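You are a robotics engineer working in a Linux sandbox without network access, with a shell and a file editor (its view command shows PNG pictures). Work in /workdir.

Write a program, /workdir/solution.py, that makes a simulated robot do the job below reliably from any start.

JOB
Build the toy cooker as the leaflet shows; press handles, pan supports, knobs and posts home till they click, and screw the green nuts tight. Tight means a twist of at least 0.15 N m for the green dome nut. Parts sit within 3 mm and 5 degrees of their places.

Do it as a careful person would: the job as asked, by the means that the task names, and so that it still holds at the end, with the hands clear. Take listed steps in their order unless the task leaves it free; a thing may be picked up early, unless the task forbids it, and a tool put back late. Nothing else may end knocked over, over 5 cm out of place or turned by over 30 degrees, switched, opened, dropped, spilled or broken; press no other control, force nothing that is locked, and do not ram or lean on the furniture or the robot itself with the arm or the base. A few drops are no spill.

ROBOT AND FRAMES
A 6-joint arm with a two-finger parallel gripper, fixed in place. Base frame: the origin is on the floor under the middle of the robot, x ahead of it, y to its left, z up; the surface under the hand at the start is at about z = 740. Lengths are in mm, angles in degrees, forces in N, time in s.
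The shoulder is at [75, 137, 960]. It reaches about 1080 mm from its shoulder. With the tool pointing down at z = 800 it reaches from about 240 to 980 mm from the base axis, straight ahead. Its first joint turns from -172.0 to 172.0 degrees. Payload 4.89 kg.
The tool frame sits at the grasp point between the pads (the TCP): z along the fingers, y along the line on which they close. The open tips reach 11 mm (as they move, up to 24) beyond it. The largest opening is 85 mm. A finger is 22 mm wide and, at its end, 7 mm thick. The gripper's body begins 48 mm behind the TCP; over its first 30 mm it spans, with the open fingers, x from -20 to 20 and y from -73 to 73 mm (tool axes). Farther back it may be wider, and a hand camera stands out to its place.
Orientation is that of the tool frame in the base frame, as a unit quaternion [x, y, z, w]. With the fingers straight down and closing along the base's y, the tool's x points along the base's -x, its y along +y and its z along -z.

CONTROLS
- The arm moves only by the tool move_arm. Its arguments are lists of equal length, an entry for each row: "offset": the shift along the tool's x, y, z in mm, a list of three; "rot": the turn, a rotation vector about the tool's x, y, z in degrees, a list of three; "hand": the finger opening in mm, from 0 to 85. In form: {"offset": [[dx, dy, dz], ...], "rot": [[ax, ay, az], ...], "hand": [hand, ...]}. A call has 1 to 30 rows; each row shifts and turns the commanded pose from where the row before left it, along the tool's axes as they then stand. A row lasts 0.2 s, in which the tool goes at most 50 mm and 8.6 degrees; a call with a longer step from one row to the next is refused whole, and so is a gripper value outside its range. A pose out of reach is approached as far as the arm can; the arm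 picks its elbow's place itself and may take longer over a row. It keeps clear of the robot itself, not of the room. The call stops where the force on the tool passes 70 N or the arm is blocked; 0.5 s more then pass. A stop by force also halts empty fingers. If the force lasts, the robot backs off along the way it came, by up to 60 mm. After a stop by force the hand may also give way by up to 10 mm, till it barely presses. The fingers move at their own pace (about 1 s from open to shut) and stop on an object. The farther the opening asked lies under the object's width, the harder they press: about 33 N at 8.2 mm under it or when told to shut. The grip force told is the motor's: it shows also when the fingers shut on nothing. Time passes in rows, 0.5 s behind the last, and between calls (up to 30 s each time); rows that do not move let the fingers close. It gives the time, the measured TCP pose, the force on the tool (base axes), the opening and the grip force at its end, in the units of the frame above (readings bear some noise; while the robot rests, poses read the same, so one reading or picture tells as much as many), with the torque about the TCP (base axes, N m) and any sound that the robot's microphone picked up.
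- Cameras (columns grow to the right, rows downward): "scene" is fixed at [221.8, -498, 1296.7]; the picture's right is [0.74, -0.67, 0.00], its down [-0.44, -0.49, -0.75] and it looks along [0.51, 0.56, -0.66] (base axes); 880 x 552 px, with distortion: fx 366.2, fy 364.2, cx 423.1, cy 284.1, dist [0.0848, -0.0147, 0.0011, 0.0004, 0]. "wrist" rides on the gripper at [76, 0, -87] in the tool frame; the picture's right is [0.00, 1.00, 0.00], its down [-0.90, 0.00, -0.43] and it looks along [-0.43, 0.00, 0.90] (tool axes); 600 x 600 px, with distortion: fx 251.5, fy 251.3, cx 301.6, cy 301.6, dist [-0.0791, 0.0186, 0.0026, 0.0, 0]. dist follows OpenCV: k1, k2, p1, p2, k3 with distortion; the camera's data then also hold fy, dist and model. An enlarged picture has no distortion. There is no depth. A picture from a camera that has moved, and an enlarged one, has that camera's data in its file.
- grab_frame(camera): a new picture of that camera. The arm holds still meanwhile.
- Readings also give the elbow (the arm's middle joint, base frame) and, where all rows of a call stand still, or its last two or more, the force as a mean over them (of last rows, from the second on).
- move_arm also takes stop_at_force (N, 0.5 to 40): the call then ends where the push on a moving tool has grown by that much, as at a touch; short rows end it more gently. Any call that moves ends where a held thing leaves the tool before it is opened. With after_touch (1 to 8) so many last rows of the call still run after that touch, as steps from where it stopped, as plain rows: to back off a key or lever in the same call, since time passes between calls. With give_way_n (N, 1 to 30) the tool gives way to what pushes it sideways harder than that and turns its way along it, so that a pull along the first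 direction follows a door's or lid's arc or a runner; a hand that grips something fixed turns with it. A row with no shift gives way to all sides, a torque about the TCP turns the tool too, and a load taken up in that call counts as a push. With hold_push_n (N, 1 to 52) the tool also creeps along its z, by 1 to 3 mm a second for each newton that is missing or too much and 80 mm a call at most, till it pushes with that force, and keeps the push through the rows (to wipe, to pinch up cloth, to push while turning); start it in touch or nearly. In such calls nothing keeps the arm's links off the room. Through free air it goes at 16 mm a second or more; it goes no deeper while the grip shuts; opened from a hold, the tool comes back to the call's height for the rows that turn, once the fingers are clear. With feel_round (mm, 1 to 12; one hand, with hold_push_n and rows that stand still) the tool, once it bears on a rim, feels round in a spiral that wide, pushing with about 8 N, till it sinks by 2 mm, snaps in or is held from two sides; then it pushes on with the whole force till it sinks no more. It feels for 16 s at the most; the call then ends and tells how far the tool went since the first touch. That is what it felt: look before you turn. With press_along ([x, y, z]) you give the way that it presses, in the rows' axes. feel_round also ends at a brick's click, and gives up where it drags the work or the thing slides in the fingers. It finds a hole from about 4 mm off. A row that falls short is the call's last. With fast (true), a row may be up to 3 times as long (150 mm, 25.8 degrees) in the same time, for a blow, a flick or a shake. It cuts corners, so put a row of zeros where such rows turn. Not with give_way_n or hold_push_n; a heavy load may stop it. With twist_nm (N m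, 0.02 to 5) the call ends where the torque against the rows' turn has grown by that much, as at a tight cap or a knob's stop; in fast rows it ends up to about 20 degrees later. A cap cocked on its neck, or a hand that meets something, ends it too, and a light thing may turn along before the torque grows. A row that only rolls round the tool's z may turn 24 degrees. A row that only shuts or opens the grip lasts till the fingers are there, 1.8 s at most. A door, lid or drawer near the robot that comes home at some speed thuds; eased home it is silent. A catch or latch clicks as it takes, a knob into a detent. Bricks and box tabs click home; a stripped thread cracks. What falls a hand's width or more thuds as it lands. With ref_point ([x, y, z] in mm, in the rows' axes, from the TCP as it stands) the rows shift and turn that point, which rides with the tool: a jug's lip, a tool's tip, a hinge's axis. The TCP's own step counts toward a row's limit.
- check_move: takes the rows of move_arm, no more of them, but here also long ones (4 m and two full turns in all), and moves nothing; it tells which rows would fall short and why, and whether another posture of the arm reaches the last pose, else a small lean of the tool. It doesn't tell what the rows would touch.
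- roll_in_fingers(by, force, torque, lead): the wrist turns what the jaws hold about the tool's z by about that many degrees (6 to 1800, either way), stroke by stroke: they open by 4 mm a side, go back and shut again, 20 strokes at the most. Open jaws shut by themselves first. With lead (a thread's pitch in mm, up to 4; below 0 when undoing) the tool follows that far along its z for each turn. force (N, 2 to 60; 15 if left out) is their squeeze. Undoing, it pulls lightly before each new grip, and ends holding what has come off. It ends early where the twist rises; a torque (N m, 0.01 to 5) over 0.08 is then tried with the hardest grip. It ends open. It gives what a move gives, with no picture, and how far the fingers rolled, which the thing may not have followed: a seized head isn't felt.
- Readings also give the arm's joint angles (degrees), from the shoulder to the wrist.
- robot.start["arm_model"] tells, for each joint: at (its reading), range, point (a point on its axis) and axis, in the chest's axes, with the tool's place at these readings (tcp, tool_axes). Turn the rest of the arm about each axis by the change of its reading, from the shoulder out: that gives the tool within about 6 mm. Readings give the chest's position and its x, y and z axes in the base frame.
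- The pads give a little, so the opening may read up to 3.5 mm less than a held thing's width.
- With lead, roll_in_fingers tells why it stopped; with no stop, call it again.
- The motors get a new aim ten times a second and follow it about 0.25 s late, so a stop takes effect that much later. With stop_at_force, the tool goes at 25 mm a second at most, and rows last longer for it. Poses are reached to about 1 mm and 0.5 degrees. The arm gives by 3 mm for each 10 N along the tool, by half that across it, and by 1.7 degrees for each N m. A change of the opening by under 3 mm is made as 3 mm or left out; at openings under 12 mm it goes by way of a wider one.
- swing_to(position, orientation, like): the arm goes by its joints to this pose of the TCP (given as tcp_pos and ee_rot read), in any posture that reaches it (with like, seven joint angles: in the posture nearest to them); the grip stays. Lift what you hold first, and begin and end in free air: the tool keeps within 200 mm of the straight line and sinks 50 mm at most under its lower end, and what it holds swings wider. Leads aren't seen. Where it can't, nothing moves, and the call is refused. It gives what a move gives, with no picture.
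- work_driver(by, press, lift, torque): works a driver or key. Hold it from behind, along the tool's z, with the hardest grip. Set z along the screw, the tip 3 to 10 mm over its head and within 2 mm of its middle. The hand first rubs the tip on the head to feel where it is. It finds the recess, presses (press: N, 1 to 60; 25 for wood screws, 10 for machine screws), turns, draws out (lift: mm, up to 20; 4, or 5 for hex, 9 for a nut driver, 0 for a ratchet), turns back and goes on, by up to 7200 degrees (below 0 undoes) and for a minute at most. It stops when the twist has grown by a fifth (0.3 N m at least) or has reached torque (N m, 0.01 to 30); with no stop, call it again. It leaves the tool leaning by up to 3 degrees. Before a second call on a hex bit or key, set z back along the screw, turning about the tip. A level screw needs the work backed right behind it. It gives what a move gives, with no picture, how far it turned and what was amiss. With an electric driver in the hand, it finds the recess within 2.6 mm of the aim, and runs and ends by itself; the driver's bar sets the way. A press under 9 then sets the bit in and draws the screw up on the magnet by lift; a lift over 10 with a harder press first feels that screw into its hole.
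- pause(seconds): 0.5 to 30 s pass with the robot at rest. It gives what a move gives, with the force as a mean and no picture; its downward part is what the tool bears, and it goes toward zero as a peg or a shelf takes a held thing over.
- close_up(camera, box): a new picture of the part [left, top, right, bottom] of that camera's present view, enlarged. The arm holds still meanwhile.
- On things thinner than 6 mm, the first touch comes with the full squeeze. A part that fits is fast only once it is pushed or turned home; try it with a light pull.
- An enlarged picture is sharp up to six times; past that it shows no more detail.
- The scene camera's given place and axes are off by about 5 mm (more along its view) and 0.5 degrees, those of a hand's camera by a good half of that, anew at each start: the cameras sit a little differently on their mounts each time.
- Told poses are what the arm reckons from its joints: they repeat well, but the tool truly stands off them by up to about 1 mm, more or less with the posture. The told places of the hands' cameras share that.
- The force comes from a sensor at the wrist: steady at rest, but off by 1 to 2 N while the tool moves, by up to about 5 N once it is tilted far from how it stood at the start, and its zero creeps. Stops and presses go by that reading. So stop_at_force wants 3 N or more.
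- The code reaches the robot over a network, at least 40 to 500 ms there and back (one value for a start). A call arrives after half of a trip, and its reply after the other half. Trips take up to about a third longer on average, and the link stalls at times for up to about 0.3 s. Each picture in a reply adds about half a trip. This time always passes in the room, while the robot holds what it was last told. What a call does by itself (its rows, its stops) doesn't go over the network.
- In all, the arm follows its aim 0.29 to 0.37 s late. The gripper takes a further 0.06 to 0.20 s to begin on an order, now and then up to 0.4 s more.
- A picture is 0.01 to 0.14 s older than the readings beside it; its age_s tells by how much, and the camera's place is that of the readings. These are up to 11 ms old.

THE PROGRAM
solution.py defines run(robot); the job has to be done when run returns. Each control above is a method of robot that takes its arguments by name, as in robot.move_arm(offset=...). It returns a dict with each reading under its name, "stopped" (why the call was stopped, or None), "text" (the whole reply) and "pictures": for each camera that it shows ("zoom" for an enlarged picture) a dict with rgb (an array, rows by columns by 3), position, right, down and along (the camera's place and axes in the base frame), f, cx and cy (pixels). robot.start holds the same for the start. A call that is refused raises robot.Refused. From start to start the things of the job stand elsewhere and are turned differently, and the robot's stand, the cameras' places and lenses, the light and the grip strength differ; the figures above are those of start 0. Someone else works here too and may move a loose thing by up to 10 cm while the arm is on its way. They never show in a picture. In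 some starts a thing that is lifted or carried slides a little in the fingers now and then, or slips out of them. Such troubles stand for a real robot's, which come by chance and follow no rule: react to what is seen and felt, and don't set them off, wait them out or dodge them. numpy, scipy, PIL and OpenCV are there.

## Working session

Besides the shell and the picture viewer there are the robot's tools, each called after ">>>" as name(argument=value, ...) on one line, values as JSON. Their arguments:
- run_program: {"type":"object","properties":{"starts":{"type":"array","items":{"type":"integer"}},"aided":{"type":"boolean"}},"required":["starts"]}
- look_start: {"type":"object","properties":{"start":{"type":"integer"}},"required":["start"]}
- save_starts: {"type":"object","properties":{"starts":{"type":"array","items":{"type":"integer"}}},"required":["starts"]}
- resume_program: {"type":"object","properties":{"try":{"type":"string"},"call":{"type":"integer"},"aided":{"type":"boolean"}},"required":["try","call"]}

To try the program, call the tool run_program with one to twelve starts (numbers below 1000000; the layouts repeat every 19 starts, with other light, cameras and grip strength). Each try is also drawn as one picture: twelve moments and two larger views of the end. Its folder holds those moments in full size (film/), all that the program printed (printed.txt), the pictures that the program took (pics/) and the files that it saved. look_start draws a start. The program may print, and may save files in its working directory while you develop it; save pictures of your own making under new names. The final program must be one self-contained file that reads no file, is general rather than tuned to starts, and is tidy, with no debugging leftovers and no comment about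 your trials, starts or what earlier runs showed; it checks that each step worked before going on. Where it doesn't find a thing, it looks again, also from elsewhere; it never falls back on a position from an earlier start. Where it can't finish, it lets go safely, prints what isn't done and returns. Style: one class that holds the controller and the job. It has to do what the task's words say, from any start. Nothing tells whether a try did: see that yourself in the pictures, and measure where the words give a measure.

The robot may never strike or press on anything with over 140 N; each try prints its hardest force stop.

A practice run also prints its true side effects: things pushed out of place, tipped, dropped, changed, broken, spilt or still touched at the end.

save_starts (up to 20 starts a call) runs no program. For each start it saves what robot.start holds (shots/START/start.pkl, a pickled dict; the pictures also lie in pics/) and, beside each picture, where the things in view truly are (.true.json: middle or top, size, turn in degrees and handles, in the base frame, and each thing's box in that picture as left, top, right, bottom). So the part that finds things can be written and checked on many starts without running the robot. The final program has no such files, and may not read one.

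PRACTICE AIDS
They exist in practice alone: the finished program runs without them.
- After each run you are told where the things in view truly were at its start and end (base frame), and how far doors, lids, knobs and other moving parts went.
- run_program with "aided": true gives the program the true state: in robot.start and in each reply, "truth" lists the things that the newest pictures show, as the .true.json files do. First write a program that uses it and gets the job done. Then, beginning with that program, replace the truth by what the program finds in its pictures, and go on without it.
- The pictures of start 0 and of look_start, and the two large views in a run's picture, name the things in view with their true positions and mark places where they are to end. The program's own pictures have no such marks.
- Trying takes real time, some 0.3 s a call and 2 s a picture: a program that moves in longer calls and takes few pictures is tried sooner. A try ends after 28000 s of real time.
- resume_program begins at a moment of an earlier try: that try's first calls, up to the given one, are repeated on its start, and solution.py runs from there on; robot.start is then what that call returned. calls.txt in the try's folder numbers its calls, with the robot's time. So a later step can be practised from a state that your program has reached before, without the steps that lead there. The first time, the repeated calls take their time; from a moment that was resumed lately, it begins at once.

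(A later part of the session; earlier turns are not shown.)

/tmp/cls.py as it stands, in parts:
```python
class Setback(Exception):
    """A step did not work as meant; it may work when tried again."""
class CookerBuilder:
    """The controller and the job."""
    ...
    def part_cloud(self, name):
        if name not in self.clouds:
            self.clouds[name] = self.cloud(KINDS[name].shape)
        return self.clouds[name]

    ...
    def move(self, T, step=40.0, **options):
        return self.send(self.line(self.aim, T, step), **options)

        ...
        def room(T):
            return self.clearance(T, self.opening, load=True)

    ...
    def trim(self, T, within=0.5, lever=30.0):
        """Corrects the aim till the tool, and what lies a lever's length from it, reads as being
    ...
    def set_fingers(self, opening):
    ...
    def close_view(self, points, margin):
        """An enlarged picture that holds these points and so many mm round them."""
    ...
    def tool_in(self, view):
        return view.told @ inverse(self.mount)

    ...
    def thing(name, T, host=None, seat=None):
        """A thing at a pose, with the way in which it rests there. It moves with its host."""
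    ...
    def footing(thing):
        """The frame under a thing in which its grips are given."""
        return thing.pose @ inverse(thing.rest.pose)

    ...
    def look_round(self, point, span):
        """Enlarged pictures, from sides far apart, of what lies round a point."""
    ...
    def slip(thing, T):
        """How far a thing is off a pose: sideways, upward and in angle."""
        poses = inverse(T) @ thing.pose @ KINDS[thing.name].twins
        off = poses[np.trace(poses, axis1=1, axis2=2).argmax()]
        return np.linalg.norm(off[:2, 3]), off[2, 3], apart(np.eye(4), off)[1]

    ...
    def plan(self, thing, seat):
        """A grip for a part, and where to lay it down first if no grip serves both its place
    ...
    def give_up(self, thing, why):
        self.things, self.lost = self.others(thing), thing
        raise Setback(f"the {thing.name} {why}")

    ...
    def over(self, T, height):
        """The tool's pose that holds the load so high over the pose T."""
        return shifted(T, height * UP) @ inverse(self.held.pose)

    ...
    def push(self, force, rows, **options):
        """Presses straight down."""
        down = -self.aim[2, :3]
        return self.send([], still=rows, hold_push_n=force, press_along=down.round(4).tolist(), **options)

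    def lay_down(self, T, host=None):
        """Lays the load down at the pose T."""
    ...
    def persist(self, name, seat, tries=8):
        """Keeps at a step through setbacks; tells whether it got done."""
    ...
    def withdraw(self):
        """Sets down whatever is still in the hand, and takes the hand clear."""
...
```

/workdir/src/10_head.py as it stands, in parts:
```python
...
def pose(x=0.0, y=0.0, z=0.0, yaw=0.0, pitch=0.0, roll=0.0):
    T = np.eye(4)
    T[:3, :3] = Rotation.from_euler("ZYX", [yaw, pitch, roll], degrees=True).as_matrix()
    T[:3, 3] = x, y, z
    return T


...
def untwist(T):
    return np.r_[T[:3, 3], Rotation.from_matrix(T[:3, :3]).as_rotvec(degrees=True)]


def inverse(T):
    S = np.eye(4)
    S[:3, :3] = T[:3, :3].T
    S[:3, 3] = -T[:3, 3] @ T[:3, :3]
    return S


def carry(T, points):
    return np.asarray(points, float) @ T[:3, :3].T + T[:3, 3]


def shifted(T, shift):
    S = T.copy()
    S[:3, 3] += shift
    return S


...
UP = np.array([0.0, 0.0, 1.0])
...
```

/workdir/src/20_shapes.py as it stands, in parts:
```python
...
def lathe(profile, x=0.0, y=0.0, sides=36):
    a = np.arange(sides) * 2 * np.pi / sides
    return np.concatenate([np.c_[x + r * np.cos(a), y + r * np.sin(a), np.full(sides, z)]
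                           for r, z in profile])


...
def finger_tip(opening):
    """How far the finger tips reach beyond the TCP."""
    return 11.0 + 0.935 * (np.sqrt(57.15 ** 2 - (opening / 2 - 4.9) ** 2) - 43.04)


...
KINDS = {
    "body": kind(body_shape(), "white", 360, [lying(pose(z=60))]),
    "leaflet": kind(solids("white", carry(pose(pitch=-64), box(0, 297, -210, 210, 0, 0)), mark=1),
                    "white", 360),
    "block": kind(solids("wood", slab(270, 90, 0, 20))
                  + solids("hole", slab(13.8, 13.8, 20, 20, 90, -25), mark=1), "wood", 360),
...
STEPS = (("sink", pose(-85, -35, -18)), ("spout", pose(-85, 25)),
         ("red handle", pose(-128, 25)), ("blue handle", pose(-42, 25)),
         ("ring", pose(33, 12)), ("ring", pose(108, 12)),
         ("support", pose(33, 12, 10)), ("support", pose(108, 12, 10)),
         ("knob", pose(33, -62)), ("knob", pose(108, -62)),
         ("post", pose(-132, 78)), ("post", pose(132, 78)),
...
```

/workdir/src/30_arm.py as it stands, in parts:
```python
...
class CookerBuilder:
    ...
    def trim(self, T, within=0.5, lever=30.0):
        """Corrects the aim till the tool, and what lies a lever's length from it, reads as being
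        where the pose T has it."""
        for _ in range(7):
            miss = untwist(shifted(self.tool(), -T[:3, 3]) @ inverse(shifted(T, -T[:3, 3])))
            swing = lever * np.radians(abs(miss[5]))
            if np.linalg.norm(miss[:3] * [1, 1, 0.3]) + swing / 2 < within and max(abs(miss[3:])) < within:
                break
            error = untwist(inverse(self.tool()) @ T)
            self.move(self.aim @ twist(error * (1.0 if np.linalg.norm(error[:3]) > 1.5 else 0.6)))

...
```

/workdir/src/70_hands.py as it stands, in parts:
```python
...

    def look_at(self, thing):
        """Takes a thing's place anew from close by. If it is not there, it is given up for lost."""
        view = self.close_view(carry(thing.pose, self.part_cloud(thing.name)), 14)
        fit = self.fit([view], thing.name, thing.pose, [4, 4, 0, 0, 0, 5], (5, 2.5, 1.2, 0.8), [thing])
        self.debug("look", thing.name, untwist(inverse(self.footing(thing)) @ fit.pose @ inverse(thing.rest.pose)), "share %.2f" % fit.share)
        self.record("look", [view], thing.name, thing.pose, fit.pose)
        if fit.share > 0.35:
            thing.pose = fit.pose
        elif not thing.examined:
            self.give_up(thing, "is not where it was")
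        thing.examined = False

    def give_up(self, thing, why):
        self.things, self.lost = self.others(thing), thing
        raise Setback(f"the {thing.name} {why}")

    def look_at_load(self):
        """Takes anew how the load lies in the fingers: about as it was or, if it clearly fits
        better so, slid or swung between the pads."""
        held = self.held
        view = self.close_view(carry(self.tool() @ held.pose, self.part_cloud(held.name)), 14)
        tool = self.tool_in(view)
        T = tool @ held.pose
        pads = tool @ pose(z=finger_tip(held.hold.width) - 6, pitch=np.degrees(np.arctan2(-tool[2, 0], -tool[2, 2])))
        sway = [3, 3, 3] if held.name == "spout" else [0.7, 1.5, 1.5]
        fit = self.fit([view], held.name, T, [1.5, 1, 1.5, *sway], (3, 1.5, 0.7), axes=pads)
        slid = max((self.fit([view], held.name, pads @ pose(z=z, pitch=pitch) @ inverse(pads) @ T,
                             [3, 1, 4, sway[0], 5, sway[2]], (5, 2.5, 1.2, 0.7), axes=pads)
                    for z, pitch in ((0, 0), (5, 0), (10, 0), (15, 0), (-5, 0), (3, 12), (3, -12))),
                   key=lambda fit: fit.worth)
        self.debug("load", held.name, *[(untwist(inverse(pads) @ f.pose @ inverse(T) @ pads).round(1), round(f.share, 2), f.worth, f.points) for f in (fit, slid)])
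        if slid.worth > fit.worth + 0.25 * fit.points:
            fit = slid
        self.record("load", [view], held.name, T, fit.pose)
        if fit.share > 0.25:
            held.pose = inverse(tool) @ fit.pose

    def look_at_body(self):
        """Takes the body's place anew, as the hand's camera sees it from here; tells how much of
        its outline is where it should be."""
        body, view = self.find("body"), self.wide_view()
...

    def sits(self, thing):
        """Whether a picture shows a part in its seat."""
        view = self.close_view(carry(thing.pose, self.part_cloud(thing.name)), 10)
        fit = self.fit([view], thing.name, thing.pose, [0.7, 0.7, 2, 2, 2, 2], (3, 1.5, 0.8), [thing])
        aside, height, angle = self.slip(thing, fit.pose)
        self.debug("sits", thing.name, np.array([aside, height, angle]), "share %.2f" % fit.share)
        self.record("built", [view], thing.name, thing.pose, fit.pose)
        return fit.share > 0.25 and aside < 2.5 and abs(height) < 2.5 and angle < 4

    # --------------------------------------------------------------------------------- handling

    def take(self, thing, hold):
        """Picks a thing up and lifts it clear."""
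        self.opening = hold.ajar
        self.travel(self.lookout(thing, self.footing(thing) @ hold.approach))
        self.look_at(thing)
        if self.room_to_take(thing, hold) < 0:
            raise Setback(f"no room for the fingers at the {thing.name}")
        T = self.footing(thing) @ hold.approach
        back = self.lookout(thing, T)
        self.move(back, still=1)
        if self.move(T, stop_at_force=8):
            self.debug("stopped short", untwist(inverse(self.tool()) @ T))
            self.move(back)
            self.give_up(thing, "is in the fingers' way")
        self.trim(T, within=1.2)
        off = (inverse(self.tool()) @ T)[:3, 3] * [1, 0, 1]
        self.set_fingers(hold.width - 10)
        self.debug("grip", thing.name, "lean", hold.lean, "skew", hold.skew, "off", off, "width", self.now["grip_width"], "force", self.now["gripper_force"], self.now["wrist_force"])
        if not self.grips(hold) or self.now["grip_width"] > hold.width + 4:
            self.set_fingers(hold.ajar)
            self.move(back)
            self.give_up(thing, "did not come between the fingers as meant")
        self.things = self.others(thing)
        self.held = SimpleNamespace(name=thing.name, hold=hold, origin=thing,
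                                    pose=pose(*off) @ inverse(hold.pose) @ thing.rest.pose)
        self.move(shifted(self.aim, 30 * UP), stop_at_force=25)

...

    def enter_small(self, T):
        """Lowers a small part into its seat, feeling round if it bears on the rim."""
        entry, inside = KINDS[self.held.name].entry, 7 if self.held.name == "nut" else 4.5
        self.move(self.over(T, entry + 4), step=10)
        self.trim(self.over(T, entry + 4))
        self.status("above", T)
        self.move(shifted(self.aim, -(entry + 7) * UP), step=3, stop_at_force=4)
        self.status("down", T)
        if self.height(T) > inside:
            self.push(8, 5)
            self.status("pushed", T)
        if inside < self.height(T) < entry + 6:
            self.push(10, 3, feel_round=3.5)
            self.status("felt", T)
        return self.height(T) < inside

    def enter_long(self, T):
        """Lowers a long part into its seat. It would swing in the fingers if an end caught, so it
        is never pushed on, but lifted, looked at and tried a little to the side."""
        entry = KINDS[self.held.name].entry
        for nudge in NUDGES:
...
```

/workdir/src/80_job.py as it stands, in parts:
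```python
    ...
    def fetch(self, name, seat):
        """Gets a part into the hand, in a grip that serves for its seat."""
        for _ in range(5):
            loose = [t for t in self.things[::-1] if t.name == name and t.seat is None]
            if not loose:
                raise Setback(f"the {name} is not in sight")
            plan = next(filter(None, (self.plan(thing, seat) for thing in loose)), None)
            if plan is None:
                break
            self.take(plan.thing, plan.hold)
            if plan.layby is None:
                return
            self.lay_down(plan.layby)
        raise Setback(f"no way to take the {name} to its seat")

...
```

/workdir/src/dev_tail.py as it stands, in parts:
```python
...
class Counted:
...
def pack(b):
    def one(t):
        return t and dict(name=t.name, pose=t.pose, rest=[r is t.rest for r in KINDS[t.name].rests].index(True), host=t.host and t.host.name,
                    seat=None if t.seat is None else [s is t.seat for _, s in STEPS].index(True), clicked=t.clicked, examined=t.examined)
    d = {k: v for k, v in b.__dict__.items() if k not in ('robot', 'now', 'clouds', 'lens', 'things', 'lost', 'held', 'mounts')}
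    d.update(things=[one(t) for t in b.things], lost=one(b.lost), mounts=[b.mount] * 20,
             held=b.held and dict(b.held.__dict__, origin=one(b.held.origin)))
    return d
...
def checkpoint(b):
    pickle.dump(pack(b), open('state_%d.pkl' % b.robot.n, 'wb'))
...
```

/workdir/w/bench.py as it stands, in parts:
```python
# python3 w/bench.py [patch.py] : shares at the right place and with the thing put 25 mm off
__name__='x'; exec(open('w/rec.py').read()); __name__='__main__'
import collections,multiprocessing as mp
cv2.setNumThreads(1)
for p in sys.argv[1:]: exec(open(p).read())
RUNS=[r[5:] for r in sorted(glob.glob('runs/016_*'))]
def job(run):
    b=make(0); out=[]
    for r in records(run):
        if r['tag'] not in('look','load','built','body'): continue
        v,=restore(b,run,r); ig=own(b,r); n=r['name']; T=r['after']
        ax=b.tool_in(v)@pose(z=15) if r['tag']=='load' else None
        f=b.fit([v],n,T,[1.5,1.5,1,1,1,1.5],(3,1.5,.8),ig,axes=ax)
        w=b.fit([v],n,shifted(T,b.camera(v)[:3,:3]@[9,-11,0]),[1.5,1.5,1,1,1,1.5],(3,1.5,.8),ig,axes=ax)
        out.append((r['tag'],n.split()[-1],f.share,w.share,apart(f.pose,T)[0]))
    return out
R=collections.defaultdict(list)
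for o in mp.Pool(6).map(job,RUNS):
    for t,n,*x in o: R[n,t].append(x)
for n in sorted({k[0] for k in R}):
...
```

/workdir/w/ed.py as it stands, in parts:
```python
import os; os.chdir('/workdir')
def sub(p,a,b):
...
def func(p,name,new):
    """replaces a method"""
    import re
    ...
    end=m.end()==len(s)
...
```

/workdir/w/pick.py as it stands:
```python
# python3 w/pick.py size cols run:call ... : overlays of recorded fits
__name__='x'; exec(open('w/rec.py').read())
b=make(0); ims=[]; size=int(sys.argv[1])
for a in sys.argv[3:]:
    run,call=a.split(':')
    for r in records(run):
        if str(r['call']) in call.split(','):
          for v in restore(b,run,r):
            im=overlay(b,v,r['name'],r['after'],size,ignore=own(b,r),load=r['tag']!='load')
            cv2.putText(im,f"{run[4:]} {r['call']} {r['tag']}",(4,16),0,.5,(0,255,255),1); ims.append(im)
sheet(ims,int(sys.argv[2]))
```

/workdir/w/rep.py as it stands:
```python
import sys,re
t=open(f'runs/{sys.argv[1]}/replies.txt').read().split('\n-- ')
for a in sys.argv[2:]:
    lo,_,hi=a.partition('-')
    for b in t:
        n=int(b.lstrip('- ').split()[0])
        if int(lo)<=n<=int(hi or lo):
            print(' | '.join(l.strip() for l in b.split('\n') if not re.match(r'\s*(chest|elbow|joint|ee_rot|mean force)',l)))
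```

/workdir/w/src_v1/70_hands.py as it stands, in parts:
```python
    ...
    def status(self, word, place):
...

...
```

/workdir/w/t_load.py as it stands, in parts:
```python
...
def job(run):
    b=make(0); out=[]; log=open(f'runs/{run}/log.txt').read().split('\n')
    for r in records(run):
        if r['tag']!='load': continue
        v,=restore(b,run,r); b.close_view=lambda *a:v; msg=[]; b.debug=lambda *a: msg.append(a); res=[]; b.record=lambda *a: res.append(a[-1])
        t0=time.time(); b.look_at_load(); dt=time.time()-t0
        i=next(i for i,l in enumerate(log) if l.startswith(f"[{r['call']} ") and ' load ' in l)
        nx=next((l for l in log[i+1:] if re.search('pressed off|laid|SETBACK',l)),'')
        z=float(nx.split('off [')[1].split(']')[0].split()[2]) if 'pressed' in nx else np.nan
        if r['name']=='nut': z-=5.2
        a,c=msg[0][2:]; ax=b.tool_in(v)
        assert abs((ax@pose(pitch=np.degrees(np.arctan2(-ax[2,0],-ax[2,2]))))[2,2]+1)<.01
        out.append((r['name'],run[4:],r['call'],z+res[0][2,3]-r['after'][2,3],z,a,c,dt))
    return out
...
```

View /workdir/w/a.png

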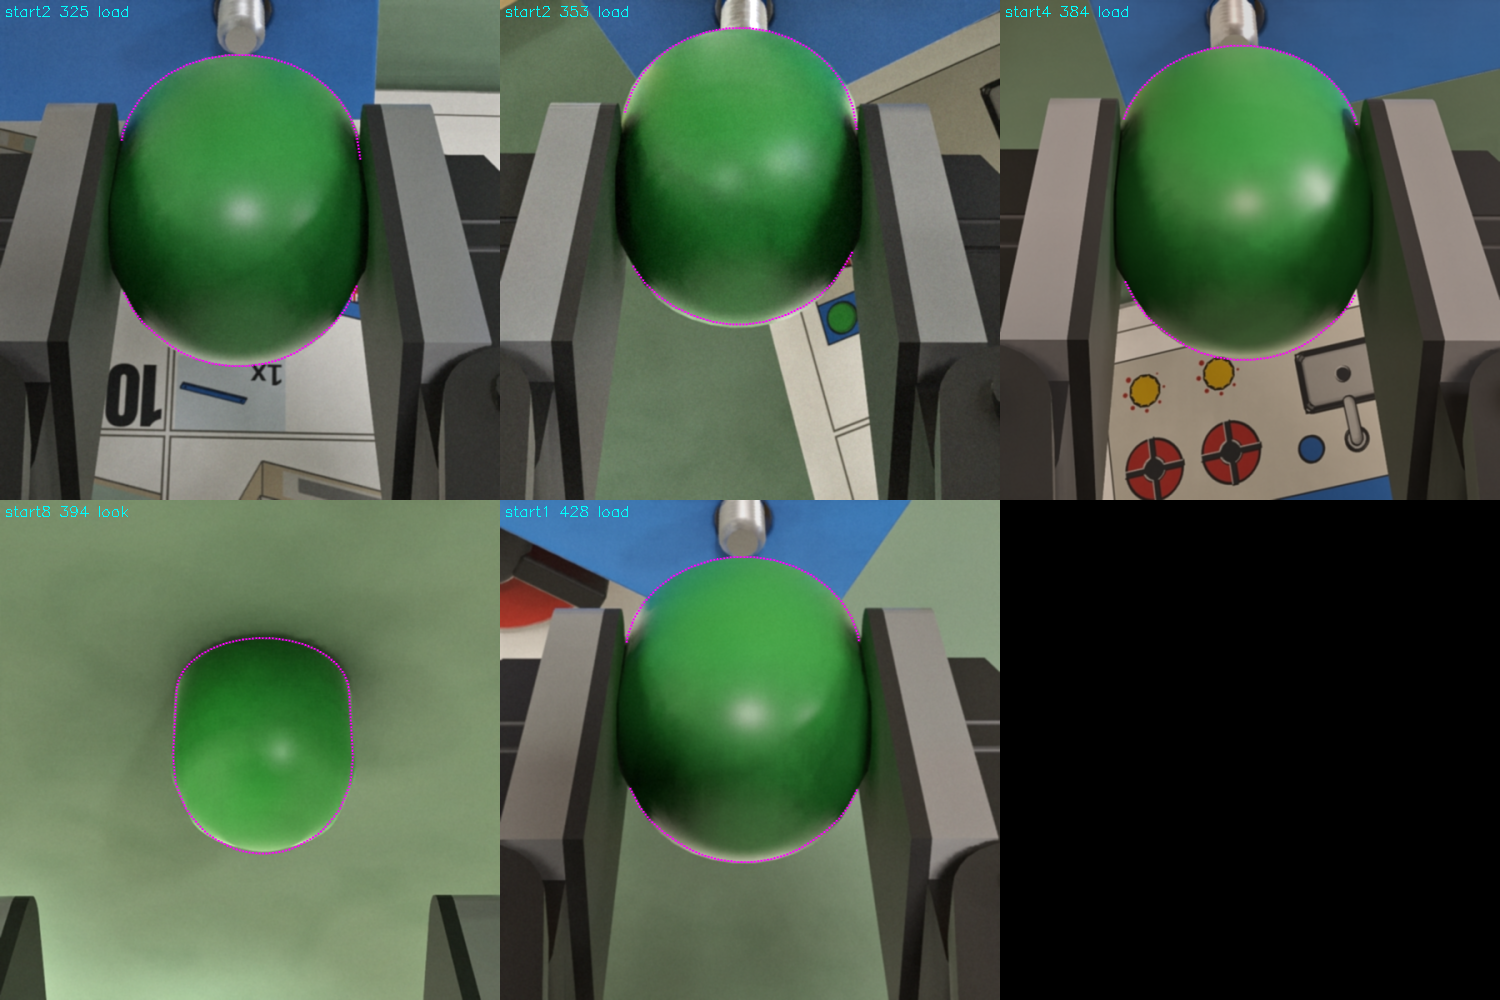

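```bash
cd /workdir; grep -h -A14 "feel_round" runs/01[2-6]*/replies.txt | grep -E "stopped|felt|feel|sank" | grep -v "^--" | cut -c1-330 | sort | uniq -c | sort -rn | head -20; python3 w/rep.py 016_start17 231 | cut -c1-700; grep -h -E "felt" runs/016_*/log.txt | cut -c1-150
```

```text
231 move_arm {'offset': [0.0, 0.0, 0.0], 'rot': 4, 'hand': 10.0, 'hold_push_n': 10, 'press_along': [-0.0, 0.0028, 1.0], 'feel_round': 3.5} | time: 462.0 | tcp_pos: [792.2, 27.1, 887.3] | wrist_force: [-1.2, -0.4, 7.5] | wrist_torque: [0.06, 0.11, 0.01] | grip_width: 20.0 | gripper_force: 37.6 | the tool went since the first touch: [-0.3, -4.2, -1.3]
[61 141] felt off [ 2.66  1.02 -2.12  1.38 -0.35 -2.05] F [-1.5, 0.1, 2.2] M [-0.01, -0.21, 0.05] w 18.7 clicks 0 stopped in row 4: it sank and 
[38 86] felt off [-1.1  -2.09 -1.98 -1.77  2.15 -0.22] F [0.0, -0.1, -0.1] M [0.05, 0.04, 0.04] w 57.6 clicks 0 stopped in row 4: it sank and 
[231 462] felt off [-4.66 -0.09  9.17 -0.   -0.   -2.18] F [-1.2, -0.4, 7.5] M [0.06, 0.11, 0.01] w 20.0 clicks 6 
[242 492] felt off [ 2.6   0.27  9.98  0.16 -0.   -0.26] F [-2.5, -2.4, 6.1] M [-0.05, 0.26, 0.01] w 20.0 clicks 6 
[250 508] felt off [-4.09 -0.91 -5.45 -0.15  0.36 -0.02] F [1.0, 0.0, 0.3] M [0.03, 0.17, 0.0] w 20.0 clicks 6 stopped in row 4: it sank and 
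[63 132] felt off [-0.57 -0.11 -0.66  1.09  0.87  1.05] F [0.4, -0.3, 0.7] M [-0.07, -0.02, 0.04] w 18.9 clicks 0 stopped in row 4: it sank and 
[365 850] felt off [-1.3  -0.31  7.19 -0.24 -0.63 -0.56] F [1.5, 0.9, 2.1] M [-0.19, 0.19, 0.02] w 25.2 clicks 8 stopped in row 4: it sank and 
[253 546] felt off [-0.53  0.55 -0.39  0.2  -0.06 -0.19] F [0.4, -0.1, 0.7] M [0.01, 0.08, 0.01] w 20.0 clicks 6 stopped in row 4: it sank and 
```

```bash
cd /workdir; python3 w/rep.py 016_start2 365 | cut -c1-900;  python3 w/rep.py 016_start4 253 | cut -c1-900; python3 w/rep.py 016_start0 61 | cut -c1-900; sed -n '/===== 1 spout/,/===== 2/p' runs/016_start0/log.txt | cut -c1-200;  sed -n '/===== 0 sink/,/===== 1/p' runs/016_start17/log.txt | tail -8| cut -c1-200; python3 w/pick.py 500 3 016_start0:56,57,58 016_start17:33,34
```

```text
365 move_arm {'offset': [0.0, 0.0, 0.0], 'rot': 4, 'hand': 16.0, 'hold_push_n': 10, 'press_along': [-0.0752, -0.0026, 0.9972], 'feel_round': 3.5} | time: 849.8 | tcp_pos: [670.8, -113.3, 938.5] | wrist_force: [1.5, 0.9, 2.1] | wrist_torque: [-0.19, 0.19, 0.02] | grip_width: 25.2 | gripper_force: 42.0 | the tool went since the first touch: [-1.6, -0.6, -0.1] | stopped in row 4: it sank and bears again, or is held from two sides; the commanded pose is now the measured one
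253 move_arm {'offset': [0.0, 0.0, 0.0], 'rot': 4, 'hand': 10.0, 'hold_push_n': 10, 'press_along': [-0.0014, 0.0014, 1.0], 'feel_round': 3.5} | time: 545.9 | tcp_pos: [786.1, 146.9, 880.1] | wrist_force: [0.4, -0.1, 0.7] | wrist_torque: [0.01, 0.08, 0.01] | grip_width: 20.0 | gripper_force: 26.1 | the tool went since the first touch: [0.0, 0.3, -13.6] | stopped in row 4: it sank and bears again, or is held from two sides; the commanded pose is now the measured one
61 move_arm {'offset': [0.0, 0.0, 0.0], 'rot': 4, 'hand': 8.600000000000001, 'hold_push_n': 10, 'press_along': [0.5637, 0.0083, 0.8259], 'feel_round': 3.5} | time: 141.4 | tcp_pos: [778.7, -85.4, 828.0] | wrist_force: [-1.5, 0.1, 2.2] | wrist_torque: [-0.01, -0.21, 0.05] | grip_width: 18.7 | gripper_force: 28.6 | the tool went since the first touch: [-2.6, -1.0, -16.5] | stopped in row 4: it sank and bears again, or is held from two sides; the commanded pose is now the measured one
[43 94] ===== 1 spout
[46 104] look spout [ 1.02  0.57 -0.   -0.   -0.    1.29] share 0.56
[50 113] grip spout lean 58 skew 0.0 off [0.42 0.   0.19] width 18.7 force 28.6 [-0.2, 1.3, 0.1]
[53 122] load spout (array([-1.92,  1.08, -0.54, -0.2 , -2.03,  0.38]), 0.55, 43) (array([ 0.35,  1.01, -2.04, -0.64, -7.47,  0.56]), 0.5, 20)
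[54 122] body [0.28 0.66 0.09 0.   0.   0.06] share 0.93
[58 128] above off [-0.33  0.27 18.9  -0.06 -0.03  0.02] F [-1.2, 0.8, 1.8] M [-0.08, -0.22, 0.11] w 18.7 clicks 0 
[59 130] down off [-0.35  0.17 14.4  -0.06 -0.03  0.02] F [-1.2, 0.5, 1.4] M [-0.08, -0.15, 0.08] w 18.7 clicks 0 stopped in row 4: the force on
[60 132] pushed off [-0.4   0.19 14.33 -0.11 -0.14  0.13] F [-1.7, 0.5, 8.4] M [-0.04, -0.05, 0.08] w 18.7 clicks 0 
[61 141] felt off [ 2.66  1.02 -2.12  1.38 -0.35 -2.05] F [-1.5, 0.1, 2.2] M [-0.01, -0.21, 0.05] w 18.7 clicks 0 stopped in row 4: it sank and 
[62 143] pressed off [ 2.61  0.95 -2.19  1.29 -0.45 -2.19] F [-1.7, 0.0, 8.2] M [0.04, -0.08, 0.06] w 18.7 clicks 0 
[66 149] sits spout [0.9  1.46 1.06] share 0.75
[66 149] ===== 2 red handle
[34 76] body [ 0.05  0.48  0.01  0.    0.   -0.03] share 0.99
[35 78] above off [ 0.32  0.09 21.86  0.03 -0.11 -0.07] F [0.4, -0.1, -1.5] M [0.02, 0.07, 0.04] w 57.6 clicks 0 
[36 80] down off [ 0.58  0.25 12.96  0.11 -0.19 -0.07] F [0.8, -0.4, -1.0] M [0.08, 0.1, 0.04] w 57.6 clicks 0 stopped in row 5: the force on
[37 82] pushed off [ 0.54  0.94 12.06  0.52 -0.27 -0.07] F [-1.8, 0.5, 7.6] M [-0.26, -0.06, -0.03] w 57.6 clicks 0 
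[38 86] felt off [-1.1  -2.09 -1.98 -1.77  2.15 -0.22] F [0.0, -0.1, -0.1] M [0.05, 0.04, 0.04] w 57.6 clicks 0 stopped in row 4: it sank and 
[39 88] pressed off [-0.89 -1.96 -2.2  -1.44  1.99 -0.22] F [-4.3, 0.1, 9.8] M [-0.02, -0.21, -0.04] w 57.6 clicks 0 
[43 94] sits sink [1.23 1.32 2.36] share 0.90
[43 94] ===== 1 spout
```

View /workdir/w/a.png

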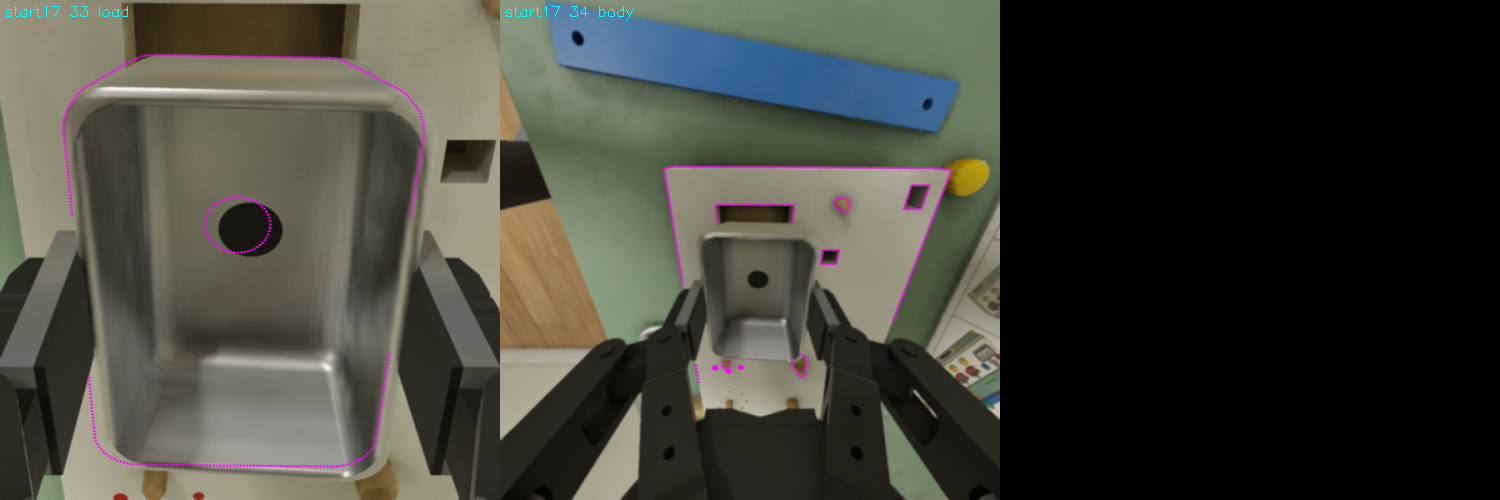

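```bash
cd /workdir; python3 - <<'E'
exec(open('/workdir/w/ed.py').read())
func(70,'look_at_load','''
    def look_at_load(self):
        """Takes anew how the load lies in the fingers: about as it was or, if it clearly fits
        better so, slid or swung between the pads."""
        held = self.held
        view = self.close_view(carry(self.tool() @ held.pose, self.part_cloud(held.name)), 14)
        tool = self.tool_in(view)
        T = tool @ held.pose
        lean = np.degrees(np.arctan2(-tool[2, 0], -tool[2, 2]))
        pads = tool @ pose(z=finger_tip(held.hold.width) - 6, pitch=lean)
        sway = [3, 3, 3] if held.name == "spout" else [0.7, 1.5, 1.5]
        swing = 4.0 if KINDS[held.name].span > 45 else 0.7
        fit = self.fit([view], held.name, T, [1.5, 1, 1.5, *sway], (3, 1.5, 0.7), axes=pads)
        slid = max((self.fit([view], held.name, pads @ pose(z=z, pitch=turn * swing) @ inverse(pads) @ T,
                             [3, 1, 4, sway[0], swing, sway[2]], (5, 2.5, 1.2, 0.7), axes=pads)
                    for z, turn in ((0, 0), (5, 0), (10, 0), (15, 0), (-5, 0), (3, 3), (3, -3))),
                   key=lambda fit: fit.worth)
        self.debug("load", held.name, *[(untwist(inverse(pads) @ f.pose @ inverse(T) @ pads).round(1), round(f.share, 2), f.worth, f.points) for f in (fit, slid)])
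        if slid.worth > fit.worth + 0.2 * fit.points:
            fit = slid
        self.record("load", [view], held.name, T, fit.pose)
        if fit.share > 0.25:
            held.pose = inverse(tool) @ fit.pose
''')
func(70,'look_at','''
    def look_at(self, thing):
        """Takes a thing's place anew from close by. If it is not there, it is given up for lost."""
        view = self.close_view(carry(thing.pose, self.part_cloud(thing.name)), 18)
        fit = max((self.fit([view], thing.name, shifted(thing.pose, shift), [4, 4, 0, 0, 0, 5],
                            (5, 2.5, 1.2, 0.8), [thing]) for shift in [0 * UP, *lathe([(6, 0)], sides=6)]),
                  key=lambda fit: fit.worth + fit.share * fit.points)
        self.debug("look", thing.name, untwist(inverse(self.footing(thing)) @ fit.pose @ inverse(thing.rest.pose)), "share %.2f" % fit.share)
        self.record("look", [view], thing.name, thing.pose, fit.pose)
        if fit.share > 0.35:
            thing.pose = fit.pose
        elif not thing.examined:
            self.give_up(thing, "is not where it was")
        thing.examined = False
''')
func(70,'sits','''
    def sits(self, thing):
        """Whether pictures show a part in its seat. The panel has to be seen from the side."""
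        what = KINDS[thing.name]
        views = (self.look_round(carry(thing.pose, what.middle), what.span) if thing.name == "panel"
                 else [self.close_view(carry(thing.pose, self.part_cloud(thing.name)), 10)])
        fit = self.fit(views, thing.name, thing.pose, [0.7, 0.7, 2, 2, 2, 2], (3, 1.5, 0.8), [thing])
        aside, height, angle = self.slip(thing, fit.pose)
        self.debug("sits", thing.name, np.array([aside, height, angle]), "share %.2f" % fit.share, fit.worth, fit.points)
        self.record("built", views, thing.name, thing.pose, fit.pose)
        seen = fit.worth > 0 if thing.name == "panel" else fit.share > 0.3
        return seen and aside < 2.5 and height < (2.5 if thing.name == "nut" else 4) and angle < 4
''')
sub(70,'''        """Picks a thing up and lifts it clear."""''','''        """Picks a thing up and lifts it clear, unless a close look shows that there is no room."""''')
sub(70,'''            raise Setback(f"no room for the fingers at the {thing.name}")
''','''            return
''')
sub(80,'''        for _ in range(5):
            loose''','''        for _ in range(7):
            loose''')
sub(80,'''            if plan.layby is None:
                return
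            self.lay_down(plan.layby)
''','''            if self.held and plan.layby is None:
                return
            if self.held:
                self.lay_down(plan.layby)
''')
func(70,'enter_small','''
    def enter_small(self, T):
        """Lowers a small part into its seat, feeling round if it bears on the rim. A nut only
        goes as far as the start of its thread."""
        nut, entry = self.held.name == "nut", KINDS[self.held.name].entry
        inside = 6.7 if nut else 4.5
        self.move(self.over(T, entry + 4), step=10)
        self.trim(self.over(T, entry + 4))
        self.status("above", T)
        self.move(shifted(self.aim, -(entry + 7) * UP), step=3, stop_at_force=4)
        self.status("down", T)
        if self.height(T) > inside:
            self.push(8, 5)
            self.status("pushed", T)
        if inside < self.height(T) < entry + 6:
            if self.push(10, 3, feel_round=3.5) and nut:
                inside = entry
            self.status("felt", T)
        return self.height(T) < inside
''')
E
cat > src/dev_drop.py <<'E'
# practice runner: lets each part go once during a carry
import random
_send = CookerBuilder.send
def send(self, path, still=2, **options):
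    path = list(path)
    if self.held and getattr(self, 'drop', None) and len(path) > 6 and still == 3:
        self.drop = None
        k = self.rng.randint(2, len(path) - 1)
        if k > 4: _send(self, path[:k - 3], still=0); path = path[k - 3:]; k = 3
        batch = path[:k] + path[k - 1:k] * 2
        rows = np.array([untwist(inverse(a) @ b) for a, b in zip([self.aim] + batch, batch)])
        self.robot.move_arm(offset=rows[:, :3].tolist(), rot=rows[:, 3:].tolist(), hand=[min(85., self.held.hold.width + 12.)] * len(rows))
        self.aim = batch[-1]
        self.debug("DROPPED", self.held.name, (self.aim @ self.held.pose)[:3, 3])
        _send(self, [], still=6)
        held = self.held; self.held = None; self.set_fingers(85)
        self.lost = self.thing(held.name, self.aim @ held.pose); raise Setback("dropped")
    return _send(self, path, still, **options)
CookerBuilder.send = send
def run(robot):
    b = CookerBuilder(Counted(robot))
    b.rng = random.Random(int(np.asarray(robot.start["pictures"]["wrist"]["rgb"], float).sum()))
    failed = []
    for step, (name, seat) in enumerate(STEPS):
        b.debug("=====", step, name)
        b.drop = b.rng.random() < DROP.get(name, 0.6)
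        if not b.persist(name, seat, tries=4):
            print("NOT DONE", step, name); b.debug("NOT DONE"); failed.append(name)
            if b.held: b.withdraw()
            if name in ("post", "panel", "rail"): break
        b.checkpoint()
    b.withdraw()
    print('end at', b.now['time'], 'cpu', round(time.process_time()))
DROP = {"panel": 0, "post": 0.4, "rail": 0.8, "sink": 0.8, "spout": 0.8}
E
sed -i "s/if k not in ('robot', 'now', 'clouds', 'lens', 'things', 'lost', 'held', 'mounts')/if k not in ('robot', 'now', 'clouds', 'lens', 'things', 'lost', 'held', 'mounts', 'rng')/" src/dev_tail.py
python3 w/t_load.py 016_start{0,1,2,4,8,17} | grep -E "SWITCH|cpu"; w/build.sh src/dev_drop.py
```

```text
nut start2 325 err z -0.1 (was 0.9) [-0.2 -0.2 -0.  -0.   0.3  0. ] 0.67 103 191 | [-0.6 -0.   1.   0.3 -0.  -0. ] 0.87 162 192 SWITCH
post start17 225 err z nan (was nan) [ 0.8  0.4  0.3 -0.2  0.6  0.2] 0.19 19 165 | [ 1.5  0.4 12.4 -0.4 -3.5  0.2] 0.95 134 142 SWITCH
post start17 234 err z nan (was nan) [ 0.9  0.3  0.1 -0.   0.2 -0. ] 0.12 3 165 | [ 2.4  0.3 10.8  0.1  1.6  0.3] 0.82 126 162 SWITCH
sink start17 33 err z 0.9 (was -2.2) [-0.7 -0.5 -0.3 -0.1 -1.   1. ] 0.41 23 375 | [-0.6  1.5 -3.4 -0.2  1.9  1. ] 0.56 151 377 SWITCH
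sink start2 33 err z 2.9 (was -3.0) [-0.8 -0.  -0.4 -0.  -0.2 -1.2] 0.58 87 375 | [-0.4  1.2 -6.1 -0.1  5.   1.7] 0.76 274 376 SWITCH
109 cpu 0.4745885625891729
1760 solution.py
```

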